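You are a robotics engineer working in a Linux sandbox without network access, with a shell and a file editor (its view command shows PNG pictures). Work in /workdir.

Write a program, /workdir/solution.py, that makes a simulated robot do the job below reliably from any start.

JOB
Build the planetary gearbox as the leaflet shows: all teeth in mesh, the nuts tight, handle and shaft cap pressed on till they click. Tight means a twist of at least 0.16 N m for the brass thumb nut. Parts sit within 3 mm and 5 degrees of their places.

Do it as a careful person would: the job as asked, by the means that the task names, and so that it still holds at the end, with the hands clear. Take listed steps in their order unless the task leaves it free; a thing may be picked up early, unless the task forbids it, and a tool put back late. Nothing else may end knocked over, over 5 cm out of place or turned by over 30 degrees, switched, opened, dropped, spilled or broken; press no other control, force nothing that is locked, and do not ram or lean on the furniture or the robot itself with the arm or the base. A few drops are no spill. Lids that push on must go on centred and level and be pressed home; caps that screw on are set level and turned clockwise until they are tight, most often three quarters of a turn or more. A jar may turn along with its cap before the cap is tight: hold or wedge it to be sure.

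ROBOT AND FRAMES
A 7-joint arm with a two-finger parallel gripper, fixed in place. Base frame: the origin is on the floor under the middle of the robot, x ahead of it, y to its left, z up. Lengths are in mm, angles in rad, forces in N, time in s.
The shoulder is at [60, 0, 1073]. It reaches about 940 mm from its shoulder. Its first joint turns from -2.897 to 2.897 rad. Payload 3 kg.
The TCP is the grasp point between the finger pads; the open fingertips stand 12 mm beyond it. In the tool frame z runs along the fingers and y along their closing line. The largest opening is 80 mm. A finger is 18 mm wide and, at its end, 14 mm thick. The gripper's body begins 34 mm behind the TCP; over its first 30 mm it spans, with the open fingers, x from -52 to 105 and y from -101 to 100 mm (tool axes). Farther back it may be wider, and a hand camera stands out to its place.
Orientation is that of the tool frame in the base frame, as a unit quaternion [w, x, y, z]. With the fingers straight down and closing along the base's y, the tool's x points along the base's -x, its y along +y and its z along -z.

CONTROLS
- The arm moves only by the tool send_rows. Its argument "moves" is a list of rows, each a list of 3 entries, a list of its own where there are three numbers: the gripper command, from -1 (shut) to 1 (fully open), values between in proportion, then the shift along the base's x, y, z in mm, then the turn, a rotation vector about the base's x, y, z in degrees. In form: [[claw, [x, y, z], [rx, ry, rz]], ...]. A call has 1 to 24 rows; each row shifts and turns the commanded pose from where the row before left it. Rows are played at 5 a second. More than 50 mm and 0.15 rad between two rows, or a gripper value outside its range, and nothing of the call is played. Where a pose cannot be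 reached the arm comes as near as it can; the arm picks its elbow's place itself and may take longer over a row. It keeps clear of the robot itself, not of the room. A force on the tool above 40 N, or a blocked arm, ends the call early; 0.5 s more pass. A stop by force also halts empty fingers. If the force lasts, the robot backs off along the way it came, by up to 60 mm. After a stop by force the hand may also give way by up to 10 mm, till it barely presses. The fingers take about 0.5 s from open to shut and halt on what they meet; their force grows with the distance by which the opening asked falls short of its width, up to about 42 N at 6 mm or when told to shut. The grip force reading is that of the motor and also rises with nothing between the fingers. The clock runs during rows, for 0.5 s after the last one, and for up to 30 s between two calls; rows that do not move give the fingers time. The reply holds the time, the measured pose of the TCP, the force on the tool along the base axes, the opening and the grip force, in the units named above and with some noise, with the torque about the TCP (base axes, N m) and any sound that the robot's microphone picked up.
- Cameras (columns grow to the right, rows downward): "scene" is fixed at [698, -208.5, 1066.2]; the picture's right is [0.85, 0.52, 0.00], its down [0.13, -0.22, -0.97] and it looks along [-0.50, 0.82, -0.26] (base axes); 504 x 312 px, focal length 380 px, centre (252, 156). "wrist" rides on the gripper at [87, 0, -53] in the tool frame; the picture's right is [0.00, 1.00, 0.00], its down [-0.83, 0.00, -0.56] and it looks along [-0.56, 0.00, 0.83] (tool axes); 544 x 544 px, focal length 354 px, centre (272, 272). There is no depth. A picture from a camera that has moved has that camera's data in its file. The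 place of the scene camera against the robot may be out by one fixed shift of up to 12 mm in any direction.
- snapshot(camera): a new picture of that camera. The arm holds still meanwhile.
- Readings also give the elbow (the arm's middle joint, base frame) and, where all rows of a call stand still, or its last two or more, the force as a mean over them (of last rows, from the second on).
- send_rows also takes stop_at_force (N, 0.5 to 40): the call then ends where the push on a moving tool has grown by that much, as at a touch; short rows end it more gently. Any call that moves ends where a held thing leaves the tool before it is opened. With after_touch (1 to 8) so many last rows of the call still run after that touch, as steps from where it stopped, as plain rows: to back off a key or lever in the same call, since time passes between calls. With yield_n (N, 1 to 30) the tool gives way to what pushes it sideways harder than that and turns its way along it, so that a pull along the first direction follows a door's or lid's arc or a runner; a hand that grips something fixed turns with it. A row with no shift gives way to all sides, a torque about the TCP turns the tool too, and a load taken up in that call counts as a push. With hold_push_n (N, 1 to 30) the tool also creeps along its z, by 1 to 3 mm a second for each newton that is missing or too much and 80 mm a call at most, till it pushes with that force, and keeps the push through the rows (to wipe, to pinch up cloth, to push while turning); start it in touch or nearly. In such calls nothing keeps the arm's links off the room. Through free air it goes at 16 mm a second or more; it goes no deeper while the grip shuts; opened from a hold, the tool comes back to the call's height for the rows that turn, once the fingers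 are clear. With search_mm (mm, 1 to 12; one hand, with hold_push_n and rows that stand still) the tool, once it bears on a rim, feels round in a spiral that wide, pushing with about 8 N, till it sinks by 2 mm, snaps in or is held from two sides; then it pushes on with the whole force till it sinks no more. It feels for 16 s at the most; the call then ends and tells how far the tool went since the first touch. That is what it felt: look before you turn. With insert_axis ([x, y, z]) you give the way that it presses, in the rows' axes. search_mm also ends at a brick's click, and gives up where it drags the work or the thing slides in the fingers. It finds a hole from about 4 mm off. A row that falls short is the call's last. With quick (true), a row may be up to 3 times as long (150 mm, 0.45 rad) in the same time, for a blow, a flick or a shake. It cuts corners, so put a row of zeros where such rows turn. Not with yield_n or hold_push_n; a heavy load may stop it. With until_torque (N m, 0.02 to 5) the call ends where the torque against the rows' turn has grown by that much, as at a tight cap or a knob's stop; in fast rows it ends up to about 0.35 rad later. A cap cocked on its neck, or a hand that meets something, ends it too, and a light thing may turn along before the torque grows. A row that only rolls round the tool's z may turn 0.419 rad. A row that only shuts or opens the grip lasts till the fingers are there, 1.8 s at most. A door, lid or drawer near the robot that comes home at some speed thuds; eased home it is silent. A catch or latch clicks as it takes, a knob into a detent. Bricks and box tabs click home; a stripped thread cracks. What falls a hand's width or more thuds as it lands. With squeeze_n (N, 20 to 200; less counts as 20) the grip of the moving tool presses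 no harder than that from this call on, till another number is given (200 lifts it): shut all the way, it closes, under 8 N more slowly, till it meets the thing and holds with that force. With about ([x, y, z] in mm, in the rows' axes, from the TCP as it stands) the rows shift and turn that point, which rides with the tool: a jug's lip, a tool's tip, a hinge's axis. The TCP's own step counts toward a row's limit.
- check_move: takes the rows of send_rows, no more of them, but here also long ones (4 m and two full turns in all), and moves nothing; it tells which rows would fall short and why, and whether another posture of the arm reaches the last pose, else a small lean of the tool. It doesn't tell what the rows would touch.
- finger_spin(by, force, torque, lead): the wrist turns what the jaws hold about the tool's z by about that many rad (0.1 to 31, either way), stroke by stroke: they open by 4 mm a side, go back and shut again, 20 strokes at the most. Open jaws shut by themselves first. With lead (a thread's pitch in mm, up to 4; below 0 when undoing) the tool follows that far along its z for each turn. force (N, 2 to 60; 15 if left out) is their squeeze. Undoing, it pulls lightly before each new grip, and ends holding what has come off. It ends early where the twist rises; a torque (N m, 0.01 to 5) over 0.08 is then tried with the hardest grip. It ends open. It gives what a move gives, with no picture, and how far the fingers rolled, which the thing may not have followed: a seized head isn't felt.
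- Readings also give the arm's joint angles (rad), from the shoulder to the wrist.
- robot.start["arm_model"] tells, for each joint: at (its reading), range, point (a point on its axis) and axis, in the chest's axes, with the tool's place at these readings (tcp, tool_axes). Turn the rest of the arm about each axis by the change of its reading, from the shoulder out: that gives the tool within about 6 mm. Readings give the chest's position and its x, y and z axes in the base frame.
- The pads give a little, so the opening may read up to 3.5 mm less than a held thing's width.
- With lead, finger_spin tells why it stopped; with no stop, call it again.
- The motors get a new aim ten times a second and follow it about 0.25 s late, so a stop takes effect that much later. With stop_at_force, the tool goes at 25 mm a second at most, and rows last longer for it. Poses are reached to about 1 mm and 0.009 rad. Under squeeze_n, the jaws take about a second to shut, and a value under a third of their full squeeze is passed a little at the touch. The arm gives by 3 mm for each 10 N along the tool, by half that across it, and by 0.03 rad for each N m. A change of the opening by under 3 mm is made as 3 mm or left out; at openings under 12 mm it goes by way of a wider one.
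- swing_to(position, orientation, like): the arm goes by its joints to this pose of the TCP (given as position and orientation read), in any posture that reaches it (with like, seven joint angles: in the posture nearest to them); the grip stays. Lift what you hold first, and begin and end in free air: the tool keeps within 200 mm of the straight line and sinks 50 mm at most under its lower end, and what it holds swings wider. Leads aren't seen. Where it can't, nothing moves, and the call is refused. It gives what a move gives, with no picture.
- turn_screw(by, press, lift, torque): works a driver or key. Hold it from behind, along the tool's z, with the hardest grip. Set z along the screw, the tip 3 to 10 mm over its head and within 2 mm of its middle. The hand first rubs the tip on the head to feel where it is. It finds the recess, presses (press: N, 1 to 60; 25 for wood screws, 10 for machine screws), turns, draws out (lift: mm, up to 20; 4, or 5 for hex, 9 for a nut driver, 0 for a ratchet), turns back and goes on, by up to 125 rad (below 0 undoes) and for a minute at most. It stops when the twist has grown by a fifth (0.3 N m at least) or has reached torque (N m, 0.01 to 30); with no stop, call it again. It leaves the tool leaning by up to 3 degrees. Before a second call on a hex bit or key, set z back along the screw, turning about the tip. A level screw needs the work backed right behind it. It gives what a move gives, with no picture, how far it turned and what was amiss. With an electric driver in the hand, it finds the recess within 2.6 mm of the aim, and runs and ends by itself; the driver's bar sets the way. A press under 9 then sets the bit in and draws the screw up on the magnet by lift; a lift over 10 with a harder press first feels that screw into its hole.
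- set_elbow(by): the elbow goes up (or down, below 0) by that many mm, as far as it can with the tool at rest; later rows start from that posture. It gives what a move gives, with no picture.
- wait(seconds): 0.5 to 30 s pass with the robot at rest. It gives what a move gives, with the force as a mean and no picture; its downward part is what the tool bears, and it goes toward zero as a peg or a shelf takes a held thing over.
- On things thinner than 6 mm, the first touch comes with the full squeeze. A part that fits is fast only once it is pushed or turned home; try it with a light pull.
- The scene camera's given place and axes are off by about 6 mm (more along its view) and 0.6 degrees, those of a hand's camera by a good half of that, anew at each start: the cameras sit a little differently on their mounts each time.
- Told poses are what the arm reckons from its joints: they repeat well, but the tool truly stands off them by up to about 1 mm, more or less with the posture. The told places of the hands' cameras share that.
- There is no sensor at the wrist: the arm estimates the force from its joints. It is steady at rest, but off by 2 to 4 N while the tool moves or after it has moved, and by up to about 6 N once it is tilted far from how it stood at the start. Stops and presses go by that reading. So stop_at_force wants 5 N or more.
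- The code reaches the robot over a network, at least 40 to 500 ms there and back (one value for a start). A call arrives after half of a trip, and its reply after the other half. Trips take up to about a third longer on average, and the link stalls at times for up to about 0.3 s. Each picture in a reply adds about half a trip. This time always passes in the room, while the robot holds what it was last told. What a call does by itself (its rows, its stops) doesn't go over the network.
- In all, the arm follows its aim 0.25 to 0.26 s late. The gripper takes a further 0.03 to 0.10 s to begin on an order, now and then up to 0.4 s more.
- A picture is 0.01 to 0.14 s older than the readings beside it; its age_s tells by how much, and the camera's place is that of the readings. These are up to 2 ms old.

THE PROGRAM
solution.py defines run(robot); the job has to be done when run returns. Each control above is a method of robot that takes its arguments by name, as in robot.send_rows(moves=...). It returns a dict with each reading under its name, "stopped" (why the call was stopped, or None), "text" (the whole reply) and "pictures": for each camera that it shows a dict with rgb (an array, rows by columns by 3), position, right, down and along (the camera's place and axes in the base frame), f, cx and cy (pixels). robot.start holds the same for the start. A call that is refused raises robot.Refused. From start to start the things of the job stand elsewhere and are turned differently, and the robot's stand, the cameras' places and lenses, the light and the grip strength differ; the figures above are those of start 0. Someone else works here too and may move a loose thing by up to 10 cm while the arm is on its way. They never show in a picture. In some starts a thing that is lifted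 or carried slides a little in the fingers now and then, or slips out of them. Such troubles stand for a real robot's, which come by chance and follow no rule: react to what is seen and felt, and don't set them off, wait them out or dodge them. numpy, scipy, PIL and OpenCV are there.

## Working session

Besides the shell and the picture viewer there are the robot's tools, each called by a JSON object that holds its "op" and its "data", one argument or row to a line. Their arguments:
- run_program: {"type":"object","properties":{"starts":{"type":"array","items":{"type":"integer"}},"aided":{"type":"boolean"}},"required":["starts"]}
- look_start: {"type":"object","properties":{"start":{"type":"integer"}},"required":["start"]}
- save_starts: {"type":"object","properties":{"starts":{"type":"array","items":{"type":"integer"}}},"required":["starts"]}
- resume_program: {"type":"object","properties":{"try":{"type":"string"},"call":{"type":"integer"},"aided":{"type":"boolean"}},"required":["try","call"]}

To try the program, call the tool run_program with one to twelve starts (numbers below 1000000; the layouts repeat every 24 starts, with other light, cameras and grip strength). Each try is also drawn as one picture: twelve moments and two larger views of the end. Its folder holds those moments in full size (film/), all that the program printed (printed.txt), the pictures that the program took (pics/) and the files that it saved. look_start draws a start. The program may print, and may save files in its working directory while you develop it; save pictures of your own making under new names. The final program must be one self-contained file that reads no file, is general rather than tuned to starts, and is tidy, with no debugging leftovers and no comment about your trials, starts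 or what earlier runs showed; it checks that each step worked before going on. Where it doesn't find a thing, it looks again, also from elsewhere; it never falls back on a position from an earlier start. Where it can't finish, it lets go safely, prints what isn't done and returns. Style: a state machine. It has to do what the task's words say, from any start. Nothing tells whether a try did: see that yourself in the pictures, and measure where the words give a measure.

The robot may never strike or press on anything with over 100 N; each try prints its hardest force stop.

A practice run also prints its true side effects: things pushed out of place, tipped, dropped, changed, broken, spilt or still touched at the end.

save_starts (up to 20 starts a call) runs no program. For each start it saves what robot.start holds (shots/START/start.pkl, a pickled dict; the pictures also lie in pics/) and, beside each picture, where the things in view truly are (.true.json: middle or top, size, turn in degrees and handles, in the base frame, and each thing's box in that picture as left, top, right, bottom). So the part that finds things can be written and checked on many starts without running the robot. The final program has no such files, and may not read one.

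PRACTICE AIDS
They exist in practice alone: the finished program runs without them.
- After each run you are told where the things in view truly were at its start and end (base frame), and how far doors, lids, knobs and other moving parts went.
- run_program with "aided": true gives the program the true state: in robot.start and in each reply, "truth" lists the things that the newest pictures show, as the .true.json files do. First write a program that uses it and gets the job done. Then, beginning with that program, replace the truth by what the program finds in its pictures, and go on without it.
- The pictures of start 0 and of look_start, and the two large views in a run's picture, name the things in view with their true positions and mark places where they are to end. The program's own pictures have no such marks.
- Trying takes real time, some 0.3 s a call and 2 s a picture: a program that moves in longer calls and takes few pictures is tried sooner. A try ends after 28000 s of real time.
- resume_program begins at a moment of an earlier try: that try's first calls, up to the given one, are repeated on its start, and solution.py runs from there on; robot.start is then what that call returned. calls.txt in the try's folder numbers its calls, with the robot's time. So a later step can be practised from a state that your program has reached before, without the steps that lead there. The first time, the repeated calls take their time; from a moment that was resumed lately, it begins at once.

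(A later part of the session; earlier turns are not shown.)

{"op": "run_program", "data": {
  "starts": [0,1,4,7,26,27,29],
  "aided": true
}}

```text
start 0: the program ran to its end; ended at 1385 s after 784 calls; force stops 0; side effects: none; picture: runs/024_start0/film.png
truly, at the start (base frame, mm): gearbox foot middle [340.0, 583.0, 783.0], turned -47.0 degrees; thrust collar middle [166.0, 706.0, 752.0], turned 135.0 degrees; planet carrier middle [249.0, 755.0, 760.0], turned -18.0 degrees; ring gear middle [111.0, 844.0, 755.0], turned -43.0 degrees; planet gear middle [-84.0, 781.0, 756.0], turned -99.0 degrees; planet gear middle [23.0, 661.0, 760.0], turned 8.0 degrees; planet bearing middle [76.0, 709.0, 755.0], turned -43.0 degrees; planet gear middle [74.0, 593.0, 760.0], turned 55.0 degrees; sun gear middle [497.0, 483.0, 773.0], turned -101.0 degrees; gearbox bridge middle [581.0, 397.0, 758.0], turned -45.0 degrees; spacer sleeve middle [374.0, 324.0, 755.0], turned -79.0 degrees; spacer sleeve middle [382.0, 375.0, 755.0], turned 143.0 degrees; spacer sleeve middle [473.0, 374.0, 755.0], turned -48.0 degrees; gearbox crank middle [509.0, 287.0, 760.0], turned -45.0 degrees; brass thumb nut middle [328.0, 392.0, 754.0], turned 154.0 degrees; brass thumb nut middle [467.0, 211.0, 754.0], turned 121.0 degrees
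truly, at the end (base frame, mm): gearbox foot middle [340.0, 584.0, 783.0], turned -48.0 degrees; planet carrier middle [334.0, 579.0, 772.0], turned -54.0 degrees; ring gear middle [342.0, 574.0, 773.0], turned -168.0 degrees; planet gear middle [373.0, 569.0, 778.0], turned -21.0 degrees; planet gear middle [310.0, 562.0, 778.0], turned -21.0 degrees; planet gear middle [336.0, 619.0, 778.0], turned 37.0 degrees; sun gear middle [339.0, 583.0, 790.0], turned -73.0 degrees; gearbox bridge middle [353.0, 596.0, 798.0], turned -48.0 degrees; spacer sleeve middle [394.0, 633.0, 787.0], turned -67.0 degrees; spacer sleeve middle [355.0, 511.0, 787.0], turned 158.0 degrees; spacer sleeve middle [269.0, 606.0, 787.0], turned -22.0 degrees; gearbox crank middle [339.0, 583.0, 816.0], turned 45.0 degrees; brass thumb nut middle [394.0, 634.0, 808.0], turned -151.0 degrees; brass thumb nut middle [355.0, 511.0, 808.0], turned -139.0 degrees; brass thumb nut middle [269.0, 606.0, 808.0], turned -174.0 degrees; crank handle middle [367.0, 611.0, 826.0], turned 35.0 degrees
All parts of the gearbox are fitted.

start 1: the program ran to its end; ended at 1265 s after 630 calls; force stops 0; side effects: none; picture: runs/024_start1/film.png
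truly, at the start (base frame, mm): gearbox foot middle [412.0, 503.0, 783.0], turned 132.0 degrees; thrust collar middle [234.0, 615.0, 752.0], turned -61.0 degrees; planet carrier middle [300.0, 723.0, 766.0], turned 140.0 degrees; ring gear middle [183.0, 781.0, 755.0], turned -40.0 degrees; planet bearing middle [72.0, 716.0, 755.0], turned -40.0 degrees; planet gear middle [14.0, 666.0, 760.0], turned -46.0 degrees; planet bearing middle [114.0, 680.0, 755.0], turned -40.0 degrees; planet gear middle [91.0, 615.0, 760.0], turned -40.0 degrees; planet bearing middle [156.0, 645.0, 755.0], turned -40.0 degrees; planet gear middle [170.0, 508.0, 760.0], turned 8.0 degrees; sun gear middle [596.0, 467.0, 773.0], turned -92.0 degrees; gearbox bridge middle [661.0, 333.0, 758.0], turned -45.0 degrees; spacer sleeve middle [515.0, 433.0, 755.0], turned -32.0 degrees; spacer sleeve middle [444.0, 341.0, 755.0], turned -45.0 degrees; spacer sleeve middle [476.0, 296.0, 755.0], turned -17.0 degrees; gearbox crank middle [589.0, 224.0, 760.0], turned -45.0 degrees
truly, at the end (base frame, mm): gearbox foot middle [411.0, 503.0, 783.0], turned 132.0 degrees; ring gear middle [420.0, 500.0, 773.0], turned -108.0 degrees; planet gear middle [435.0, 529.0, 778.0], turned -106.0 degrees; planet gear middle [376.0, 511.0, 778.0], turned -103.0 degrees; planet gear middle [422.0, 469.0, 778.0], turned 47.0 degrees; sun gear middle [411.0, 503.0, 790.0], turned -85.0 degrees; gearbox bridge middle [407.0, 521.0, 798.0], turned 12.0 degrees; spacer sleeve middle [482.0, 480.0, 787.0], turned -65.0 degrees; spacer sleeve middle [356.0, 453.0, 787.0], turned -60.0 degrees; gearbox crank middle [588.0, 224.0, 760.0], turned -45.0 degrees; brass thumb nut middle [356.0, 453.0, 808.0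], turned -106.0 degrees; brass thumb nut middle [396.0, 575.0, 808.0], turned 37.0 degrees; crank handle middle [500.0, 361.0, 757.0], turned 164.0 degrees; shaft cap middle [523.0, 321.0, 754.0], turned 56.0 degrees; gear bridge board middle [573.0, 310.0, 749.0], turned -45.0 degrees
Stopped: no nut was found
Not fitted: nut, crank, cap, handle.

start 4: the program ran to its end; ended at 1399 s after 821 calls; force stops 0; side effects: none; picture: runs/024_start4/film.png
truly, at the start (base frame, mm): gearbox foot middle [402.0, 515.0, 783.0], turned -45.0 degrees; thrust collar middle [134.0, 571.0, 752.0], turned -155.0 degrees; planet carrier middle [291.0, 628.0, 760.0], turned -106.0 degrees; ring gear middle [203.0, 765.0, 755.0], turned -45.0 degrees; planet bearing middle [87.0, 709.0, 755.0], turned -45.0 degrees; planet gear middle [45.0, 660.0, 760.0], turned -45.0 degrees; planet bearing middle [126.0, 670.0, 755.0], turned -45.0 degrees; planet gear middle [98.0, 607.0, 760.0], turned -45.0 degrees; planet bearing middle [165.0, 631.0, 755.0], turned -45.0 degrees; planet gear middle [165.0, 524.0, 760.0], turned -93.0 degrees; sun gear middle [575.0, 417.0, 773.0], turned 10.0 degrees; gearbox bridge middle [670.0, 336.0, 758.0], turned -45.0 degrees; spacer sleeve middle [496.0, 388.0, 755.0], turned -122.0 degrees; spacer sleeve middle [558.0, 250.0, 755.0], turned -48.0 degrees; spacer sleeve middle [534.0, 354.0, 755.0], turned 56.0 degrees; gearbox crank middle [395.0, 312.0, 760.0], turned 179.0 degrees
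truly, at the end (base frame, mm): gearbox foot middle [403.0, 516.0, 783.0], turned -47.0 degrees; planet carrier middle [398.0, 510.0, 772.0], turned -46.0 degrees; ring gear middle [411.0, 522.0, 773.0], turned -47.0 degrees; planet gear middle [395.0, 550.0, 778.0], turned -64.0 degrees; planet gear middle [439.0, 506.0, 778.0], turned -124.0 degrees; planet gear middle [378.0, 491.0, 778.0], turned -93.0 degrees; sun gear middle [404.0, 516.0, 790.0], turned 47.0 degrees; gearbox bridge middle [417.0, 528.0, 798.0], turned -47.0 degrees; spacer sleeve middle [333.0, 537.0, 787.0], turned -90.0 degrees; spacer sleeve middle [420.0, 444.0, 787.0], turned 26.0 degrees; gearbox crank middle [395.0, 312.0, 760.0], turned 179.0 degrees; brass thumb nut middle [420.0, 444.0, 808.0], turned 93.0 degrees; brass thumb nut middle [333.0, 537.0, 808.0], turned 35.0 degrees; brass thumb nut middle [457.0, 566.0, 808.0], turned -109.0 degrees; crank handle middle [539.0, 152.0, 757.0], turned 158.0 degrees; shaft cap middle [595.0, 150.0, 754.0], turned 134.0 degrees
Stopped: crank: the sun's hexagon cannot be made out
Not fitted: crank, cap, handle.

start 7: the program ran to its end; ended at 2205 s after 1116 calls; force stops 0; side effects: none; picture: runs/024_start7/film.png
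truly, at the start (base frame, mm): gearbox foot middle [418.0, 595.0, 783.0], turned -39.0 degrees; thrust collar middle [225.0, 663.0, 752.0], turned -176.0 degrees; planet carrier middle [281.0, 753.0, 760.0], turned -69.0 degrees; ring gear middle [162.0, 842.0, 755.0], turned -37.0 degrees; planet gear middle [-8.0, 771.0, 757.0], turned 72.0 degrees; planet gear middle [79.0, 671.0, 760.0], turned -37.0 degrees; planet bearing middle [142.0, 705.0, 755.0], turned -37.0 degrees; planet gear middle [139.0, 626.0, 760.0], turned -37.0 degrees; sun gear middle [576.0, 547.0, 773.0], turned -177.0 degrees; gearbox bridge middle [652.0, 397.0, 758.0], turned -45.0 degrees; spacer sleeve middle [411.0, 357.0, 755.0], turned -53.0 degrees; spacer sleeve middle [488.0, 464.0, 755.0], turned 118.0 degrees; spacer sleeve middle [520.0, 354.0, 755.0], turned -45.0 degrees; gearbox crank middle [596.0, 307.0, 760.0], turned 140.0 degrees; brass thumb nut middle [495.0, 410.0, 754.0], turned -139.0 degrees; brass thumb nut middle [535.0, 433.0, 754.0], turned -77.0 degrees
truly, at the end (base frame, mm): gearbox foot middle [418.0, 594.0, 783.0], turned -40.0 degrees; ring gear middle [421.0, 586.0, 773.0], turned -160.0 degrees; planet gear middle [451.0, 581.0, 778.0], turned -30.0 degrees; planet gear middle [389.0, 572.0, 778.0], turned -64.0 degrees; sun gear middle [418.0, 594.0, 790.0], turned 151.0 degrees; gearbox bridge middle [430.0, 609.0, 798.0], turned -40.0 degrees; spacer sleeve middle [443.0, 525.0, 787.0], turned 82.0 degrees; spacer sleeve middle [345.0, 608.0, 787.0], turned -5.0 degrees; gearbox crank middle [418.0, 594.0, 816.0], turned 152.0 degrees; brass thumb nut middle [443.0, 525.0, 808.0], turned -88.0 degrees; brass thumb nut middle [465.0, 651.0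, 808.0], turned -11.0 degrees; brass thumb nut middle [345.0, 607.0, 808.0], turned -31.0 degrees; crank handle middle [167.0, 582.0, 760.0], turned -123.0 degrees; shaft cap middle [418.0, 594.0, 824.0], turned -157.0 degrees; gear ring board middle [161.0, 754.0, 749.0], turned -37.0 degrees; teal t-shirt middle [35.0, 991.0, 784.0], its own corners (two of the hem, then the upper outer ends) [[107.0, 931.0, 743.0], [14.0, 986.0, 742.0], [183.0, 1026.0, 752.0], [41.0, 900.0, 741.0]], the middle of its top edge [-21.0, 1092.0, 745.0], 12% lying open
Stopped: handle: the gearbox cannot be made out
Not fitted: handle.

start 26: the program ran to its end; ended at 2586 s after 1122 calls; force stops 0; side effects: none; picture: runs/024_start26/film.png
truly, at the start (base frame, mm): gearbox foot middle [656.0, 245.0, 783.0], turned -97.0 degrees; thrust collar middle [607.0, 454.0, 752.0], turned -3.0 degrees; planet carrier middle [725.0, 431.0, 760.0], turned 1.0 degrees; ring gear middle [679.0, 561.0, 755.0], turned -91.0 degrees; planet gear middle [493.0, 604.0, 760.0], turned -91.0 degrees; planet bearing middle [557.0, 552.0, 755.0], turned -91.0 degrees; planet gear middle [491.0, 529.0, 760.0], turned -91.0 degrees; planet bearing middle [555.0, 497.0, 755.0], turned -91.0 degrees; planet gear middle [486.0, 437.0, 760.0], turned -37.0 degrees; sun gear middle [709.0, 51.0, 773.0], turned 83.0 degrees; gearbox bridge middle [708.0, -78.0, 758.0], turned -90.0 degrees; spacer sleeve middle [544.0, -148.0, 755.0], turned 116.0 degrees; spacer sleeve middle [600.0, -147.0, 755.0], turned 27.0 degrees; spacer sleeve middle [642.0, 72.0, 755.0], turned 43.0 degrees; gearbox crank middle [575.0, -73.0, 760.0], turned -66.0 degrees; brass thumb nut middle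 [492.0, 14.0, 754.0], turned -105.0 degrees
truly, at the end (base frame, mm): gearbox foot middle [656.0, 245.0, 783.0], turned -97.0 degrees; planet carrier middle [484.0, 568.0, 760.0], turned 84.0 degrees; ring gear middle [659.0, 284.0, 764.0], turned 161.0 degrees; planet bearing middle [562.0, 605.0, 755.0], turned -91.0 degrees; planet gear middle [575.0, 383.0, 760.0], turned -99.0 degrees; planet bearing middle [477.0, 484.0, 751.0], turned -85.0 degrees; planet gear middle [601.0, 345.0, 752.0], turned -109.0 degrees; planet bearing middle [554.0, 302.0, 743.0], turned 36.0 degrees; planet gear middle [525.0, 425.0, 760.0], turned -122.0 degrees; sun gear middle [693.0, 176.0, 762.0], turned 23.0 degrees; gearbox bridge middle [717.0, 22.0, 752.0], turned -95.0 degrees; spacer sleeve middle [548.0, 29.0, 755.0], turned 70.0 degrees; spacer sleeve middle [668.0, 48.0, 755.0], turned -76.0 degrees; gearbox crank middle [639.0, 138.0, 752.0], turned 8.0 degrees; brass thumb nut middle [642.0, 73.0, 754.0], turned -70.0 degrees; brass thumb nut middle [620.0, 6.0, 754.0], turned 82.0 degrees
Stopped: there is no place to put the bridge down
Stopped: cap: the fingers meet something on their way to it
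Stopped: no ring was found
Stopped: the hand cannot get at the crank
Stopped: no sun was found
Stopped: no collar was found
Not fitted: collar.

start 27: the program ran to its end; ended at 1694 s after 989 calls; force stops 0; side effects: gear nut0 on the floor; picture: runs/024_start27/film.png
truly, at the start (base frame, mm): gearbox foot middle [491.0, 598.0, 783.0], turned 53.0 degrees; thrust collar middle [248.0, 583.0, 752.0], turned 166.0 degrees; planet carrier middle [368.0, 705.0, 760.0], turned 122.0 degrees; ring gear middle [256.0, 844.0, 755.0], turned 145.0 degrees; planet gear middle [91.0, 747.0, 760.0], turned -19.0 degrees; planet gear middle [168.0, 677.0, 760.0], turned -45.0 degrees; planet bearing middle [235.0, 702.0, 755.0], turned -45.0 degrees; planet gear middle [221.0, 624.0, 760.0], turned -45.0 degrees; sun gear middle [675.0, 543.0, 773.0], turned 140.0 degrees; gearbox bridge middle [731.0, 402.0, 758.0], turned -41.0 degrees; spacer sleeve middle [552.0, 335.0, 755.0], turned -135.0 degrees; spacer sleeve middle [591.0, 459.0, 755.0], turned 74.0 degrees; spacer sleeve middle [497.0, 394.0, 755.0], turned 125.0 degrees; gearbox crank middle [668.0, 287.0, 760.0], turned -41.0 degrees; brass thumb nut middle [493.0, 310.0, 754.0], turned -149.0 degrees; brass thumb nut middle [565.0, 378.0, 754.0], turned -145.0 degrees
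truly, at the end (base frame, mm): gearbox foot middle [491.0, 598.0, 783.0], turned 54.0 degrees; thrust collar middle [307.0, 659.0, 752.0], turned 11.0 degrees; planet carrier middle [387.0, 687.0, 763.0], turned 115.0 degrees; ring gear middle [283.0, 810.0, 755.0], turned 135.0 degrees; planet bearing middle [216.0, 670.0, 751.0], turned -45.0 degrees; planet gear middle [415.0, 670.0, 758.0], turned -55.0 degrees; planet bearing middle [283.0, 721.0, 751.0], turned -48.0 degrees; planet gear middle [353.0, 673.0, 763.0], turned -70.0 degrees; planet bearing middle [354.0, 621.0, 743.0], turned 34.0 degrees; planet gear middle [117.0, 709.0, 760.0], turned -35.0 degrees; sun gear middle [568.0, 528.0, 756.0], turned -168.0 degrees; gearbox bridge middle [700.0, 502.0, 756.0], turned 2.0 degrees; spacer sleeve middle [578.0, 508.0, 752.0], turned 173.0 degrees; spacer sleeve middle [527.0, 395.0, 755.0], turned 129.0 degrees; gearbox crank middle [640.0, 412.0, 762.0], turned -60.0 degrees; brass thumb nut middle [546.0, 436.0, 754.0], turned -42.0 degrees
Stopped: there is no place to put the ring down
Stopped: no sun was found
Stopped: no carrier was found
Stopped: no nut was found
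Stopped: no crank was found
Not fitted: crank.

start 29: the program ran to its end; ended at 1954 s after 1018 calls; force stops 0; side effects: none; picture: runs/024_start29/film.png
truly, at the start (base frame, mm): gearbox foot middle [399.0, 561.0, 783.0], turned 144.0 degrees; thrust collar middle [210.0, 695.0, 752.0], turned -39.0 degrees; planet carrier middle [280.0, 732.0, 766.0], turned 135.0 degrees; ring gear middle [168.0, 800.0, 755.0], turned -45.0 degrees; planet bearing middle [52.0, 745.0, 755.0], turned -45.0 degrees; planet gear middle [-23.0, 759.0, 752.0], turned 148.0 degrees; planet bearing middle [91.0, 706.0, 755.0], turned -45.0 degrees; planet gear middle [62.0, 642.0, 760.0], turned -45.0 degrees; planet bearing middle [130.0, 667.0, 755.0], turned -45.0 degrees; planet gear middle [96.0, 581.0, 760.0], turned 87.0 degrees; sun gear middle [576.0, 486.0, 773.0], turned 151.0 degrees; gearbox bridge middle [616.0, 362.0, 758.0], turned -45.0 degrees; spacer sleeve middle [436.0, 416.0, 755.0], turned 137.0 degrees; spacer sleeve middle [474.0, 208.0, 755.0], turned -87.0 degrees; spacer sleeve middle [512.0, 400.0, 755.0], turned 77.0 degrees; gearbox crank middle [545.0, 252.0, 760.0], turned -45.0 degrees
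truly, at the end (base frame, mm): gearbox foot middle [399.0, 561.0, 783.0], turned 144.0 degrees; thrust collar middle [111.0, 633.0, 752.0], turned -145.0 degrees; planet carrier middle [22.0, 690.0, 760.0], turned 64.0 degrees; ring gear middle [360.0, 648.0, 758.0], turned -78.0 degrees; planet bearing middle [261.0, 618.0, 748.0], turned -75.0 degrees; planet gear middle [294.0, 623.0, 776.0], turned 62.0 degrees; planet bearing middle [219.0, 645.0, 751.0], turned 21.0 degrees; planet gear middle [172.0, 618.0, 760.0], turned -130.0 degrees; planet bearing middle [274.0, 601.0, 743.0], turned -94.0 degrees; planet gear middle [123.0, 706.0, 760.0], turned 100.0 degrees; sun gear middle [555.0, 430.0, 773.0], turned 131.0 degrees; gearbox bridge middle [621.0, 439.0, 752.0], turned -80.0 degrees; spacer sleeve middle [449.0, 476.0, 747.0], turned 96.0 degrees; spacer sleeve middle [460.0, 309.0, 755.0], turned 75.0 degrees; spacer sleeve middle [509.0, 421.0, 755.0], turned 76.0 degrees; gearbox crank middle [513.0, 344.0, 760.0], turned -6.0 degrees
Stopped: the hand cannot get at the crank
Stopped: there is no place to put the ring down
Stopped: the hand cannot get at the handle
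Stopped: there is no place to put the bridge down
Stopped: no nut was found
Not fitted: nut.
```

```bash
cd /workdir; for r in 0 1 4 7; do echo "== $r"; python dev/lg.py 024_start$r | cut -c1-330; done
```

```text
== 0

   0 t0 None: surve
  34 t47 collar: appro take carry align lower relea retre check
  52 t96 carrier: appro take carry align lower relea retre check
  85 t143 bearing: appro take carry align align start press retre check
 125 t210 bearing: appro take carry align align start press retre check
 166 t280 bearing: appro take carry align align start press retre check
 204 t345 ring: appro take carry align lower relea retre check
 223 t380 planet: appro take carry align align lower relea retre check
 246 t415 planet: appro take carry align align lower relea retre check
 269 t450 planet: appro searc <it cannot be found>
 277 t467 planet: appro searc <it cannot be found>
 285 t484 planet: appro searc <it cannot be found>
 299 t517 planet: appro take carry align <its seat keeps moving> align lower relea retre check
 320 t554 sun: appro take carry align lower relea retre check
 337 t588 sleeve: appro take carry align lower relea retre check
 355 t618 sleeve: appro take carry align lower relea retre check
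 373 t649 sleeve: appro take carry align lower relea retre check
 394 t679 bridge: appro take carry align lower relea retre check
 413 t706 nut: appro take carry align align lower spin tight retre check
 500 t853 nut: appro take carry align align lower spin tight spin tight spin tight retre check
 612 t1049 nut: appro take carry align align lower spin tight retre check
 665 t1160 crank: sight
 669 t1168 crank: appro take carry align lower relea retre check
 686 t1196 cap: tell_
 688 t1200 cap: appro take carry align align start press retre check
 722 t1253 handle: steer <the crank does not sta>
 731 t1264 handle: tell_
 735 t1284 handle: appro take carry set_d <it cannot be held in a>
 748 t1318 handle: appro take carry align align start press retre check
 779 t1376 False: inspe withd repor
== 1

   0 t0 None: surve
  34 t57 collar: appro take carry align lower relea retre check
  55 t110 carrier: appro take carry align lower relea retre check
  75 t147 bearing: appro take carry align align start press retre check
 115 t222 bearing: appro take carry align align start press retre check
 156 t302 bearing: appro take carry align align start press retre check
 196 t376 ring: appro take carry align lower back_ <it does not go onto it> align lower relea retre check
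 228 t432 planet: appro take carry align align lower relea retre check
 251 t472 planet: appro take carry align <its seat keeps moving> align lower relea retre check
 273 t511 planet: appro take carry align align lower relea retre check
 293 t553 sun: appro take carry align lower relea retre check
 310 t584 sleeve: appro take carry align lower relea retre check
 328 t618 sleeve: appro take carry align lower relea retre check
 347 t654 sleeve: appro take carry align lower relea retre check
 367 t689 bridge: appro take carry align lower relea retre check
 387 t722 nut: appro take carry align align lower spin tight retre check
 442 t845 nut: appro take carry align align lower spin tight retre check
 489 t956 nut: appro take carry !DROP searc <it cannot be found>
 505 t986 nut: appro take carry set_d <it cannot be held in a> !DROP searc <it cannot be found> (thud)
 527 t1044 nut: appro searc <it cannot be found>
 565 t1117 nut: appro searc <it cannot be found> (reach) withd repor
== 4

   0 t0 None: surve
  34 t43 collar: appro take carry align lower relea retre check
  53 t101 carrier: appro take carry align lower relea retre check
  72 t130 bearing: appro take carry align align start press retre check
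 112 t196 bearing: appro take carry align align start press retre check
 152 t258 bearing: appro take carry align align start press retre check
 189 t317 ring: steer <the carrier does not s>
 198 t328 ring: appro take carry align lower relea retre check
 215 t357 planet: appro take carry align align lower relea retre check
 235 t387 planet: appro searc <it cannot be found>
 243 t399 planet: appro take carry align align <the gearbox cannot be > carry align align <its seat keeps moving> align <the gearbox cannot be > carry align align <its seat keeps moving> align <the gearbox cannot be > carry align align <the gearbox cannot be > carry align align <its seat keeps moving> align <the gearbox cannot b
 323 t546 planet: appro take carry align align lower relea retre check
 343 t579 sun: appro take carry align lower relea retre check searc <it cannot be found>
 369 t640 sun:
 369 t640 sleeve: appro take carry align lower relea retre check
 390 t685 sleeve: appro take carry align lower relea retre check
 408 t711 sleeve: appro take carry align lower relea retre check
 427 t738 bridge: appro take carry align lower relea retre check
 450 t767 nut: appro take carry align align lower spin tight spin tight spin tight retre check
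 583 t973 nut: appro take carry align align lower spin tight spin tight spin tight spin tight retre check
 713 t1186 nut: appro take carry align align lower spin tight retre check
 760 t1281 crank: sight <the sun's hexagon cann>
 764 t1289 crank: sight <the sun's hexagon cann>
 768 t1297 crank: sight <the sun's hexagon cann>
 772 t1304 crank: sight <the sun's hexagon cann>
 776 t1312 crank: sight <the sun's hexagon cann>
 780 t1320 crank: sight <the sun's hexagon cann>
 784 t1328 crank: sight <the sun's hexagon cann>
 788 t1335 crank: sight <the sun's hexagon cann>
 792 t1343 crank: sight <the sun's hexagon cann>
 796 t1350 crank: sight <the sun's hexagon cann>
 800 t1358 crank: sight <the sun's hexagon cann>
 804 t1366 crank: sight <the sun's hexagon cann>
 808 t1374 crank: sight <the sun's hexagon cann>
 812 t1381 crank: sight <the sun's hexagon cann>
 816 t1389 crank: sight <the sun's hexagon cann> withd repor
== 7

   0 t0 None: surve
  34 t56 collar: appro searc <it cannot be found>
  42 t93 collar: appro take carry align lower relea retre check
  62 t132 carrier: appro take carry align lower back_ <it does not go onto it> align lower relea retre check
 116 t217 bearing: appro take carry align align start press retre check
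 154 t297 bearing: steer <the carrier does not s>
 164 t312 bearing: appro take carry align align start press retre check
 204 t389 bearing: appro take carry align align start press retre check
 243 t463 ring: steer <the carrier does not s>
 252 t476 ring: appro take carry align lower back_ <it does not go onto it> align lower relea retre check
 285 t534 planet: appro take carry align align lower relea retre check
 308 t571 planet: appro searc <it cannot be found>
 316 t587 planet: appro take carry align align lower relea retre check
 339 t627 planet: appro take carry set_d <it cannot be held in a>
 351 t656 planet: appro take carry align align lower relea retre check
 374 t695 sun: appro take carry align lower relea retre check
 391 t725 sleeve: appro take carry align lower relea retre check
 412 t762 sleeve: appro take carry align lower relea retre check
 431 t796 sleeve: appro take carry align lower relea retre check
 449 t829 bridge: appro take carry align lower relea retre check
 468 t860 nut: appro take carry align align lower spin tight spin tight retre check
 573 t1057 nut: appro take carry align align lower spin tight spin tight retre check
 635 t1203 nut: appro take carry align align lower spin tight spin tight spin tight spin tight spin tight retre check
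 871 t1601 crank: sight
 875 t1611 crank: appro take carry align lower relea retre check
 892 t1641 cap: tell_
 894 t1646 cap: appro take carry align align start press retre check
 928 t1711 handle: steer <the crank does not sta>
 937 t1724 handle: tell_
 943 t1752 handle: appro take carry set_d <it cannot be held in a>
 956 t1790 handle: appro take carry align align start back_ <it does not go onto it> carry align align start back_ <it does not go onto it> carry align align start back_ <it does not go onto it> set_d <it cannot be held in a>
1018 t1948 handle: appro take carry align align start back_ <it does not go onto it> carry align align start back_ <it does not go onto it> carry align align start back_ <it does not go onto it> set_d <it cannot be held in a>
1075 t2113 handle: appro take carry align <the gearbox cannot be > carry align <the gearbox cannot be > carry align <the gearbox cannot be > carry align <the gearbox cannot be > carry align <the gearbox cannot be > withd repor
```

View /workdir/runs/024_start0/film.png

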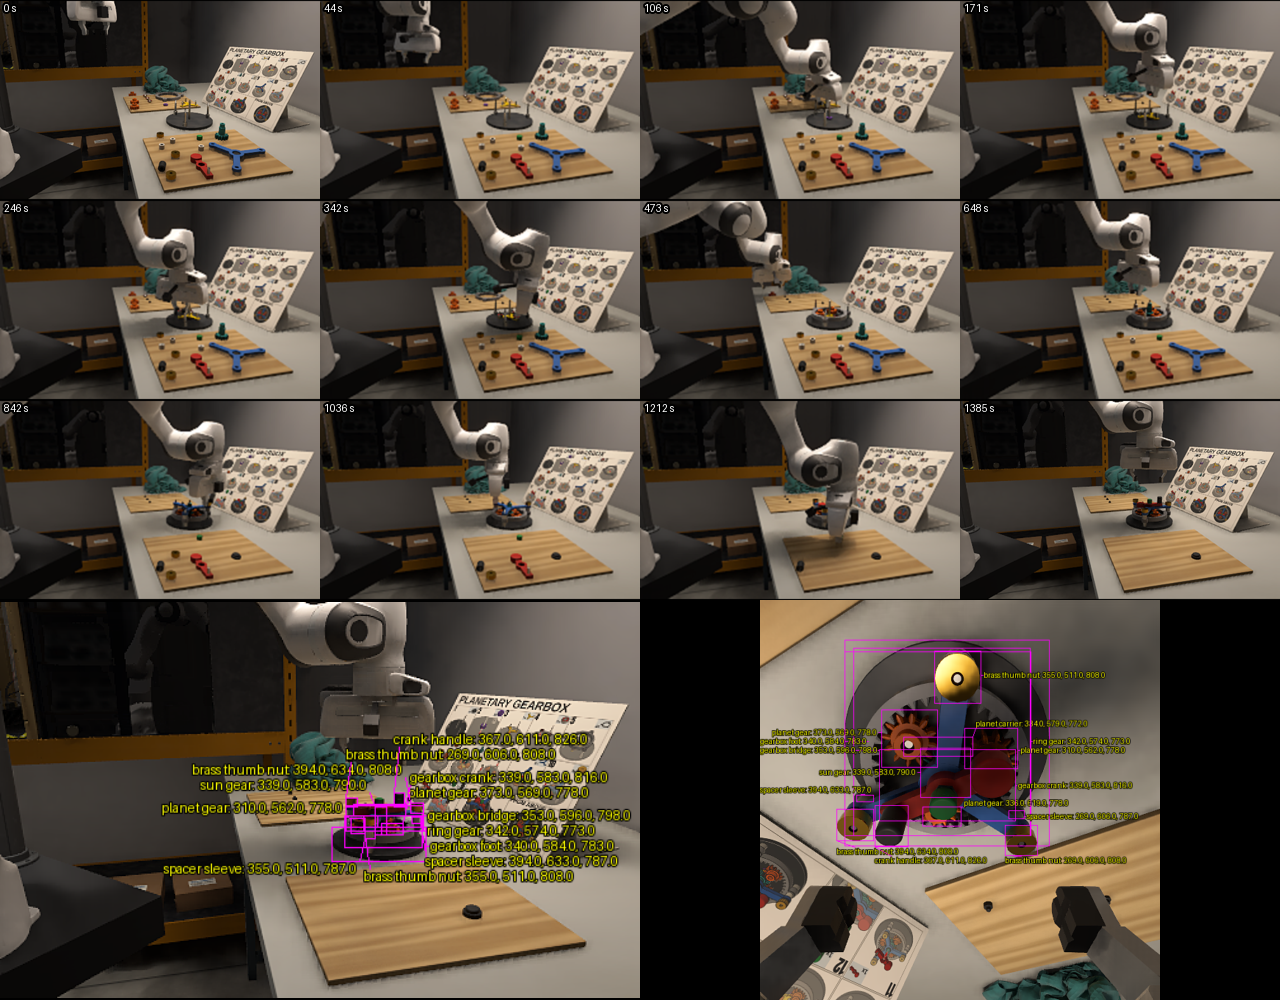

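```bash
cd /workdir; ls dev; wc -l dev/m*.py
```

```text
build.py
cal0.pkl
ck.py
colstat.py
core.py
devhead.py
ed.py
fit0.pkl
label.py
labels.pkl
lg.py
lib0.py
m1_geometry.py
m2_shape.py
m3_parts.py
m4_vision.py
m4b_search.py
m4c_clutter.py
m5_arm.py
m6_plan.py
m7_job.py
mon.sh
mont.py
rv.py
shapefit.py
t1.py
t10.py
t11.py
t12.py
t13.py
t14.py
t15.py
t16.py
t17.py
t18.py
t19.py
t2.py
t3.py
t4.py
t5.py
t6.py
t7.py
t8.py
t9.py
x1.py
x2.py
x3.py
x4.py
x5.py
x6.py
x7.py
x8.py
x9.py
    99 dev/m1_geometry.py
   124 dev/m2_shape.py
   138 dev/m3_parts.py
   281 dev/m4_vision.py
   140 dev/m4b_search.py
    84 dev/m4c_clutter.py
   144 dev/m5_arm.py
   275 dev/m6_plan.py
  1040 dev/m7_job.py
     6 dev/mont.py
  2331 total
```

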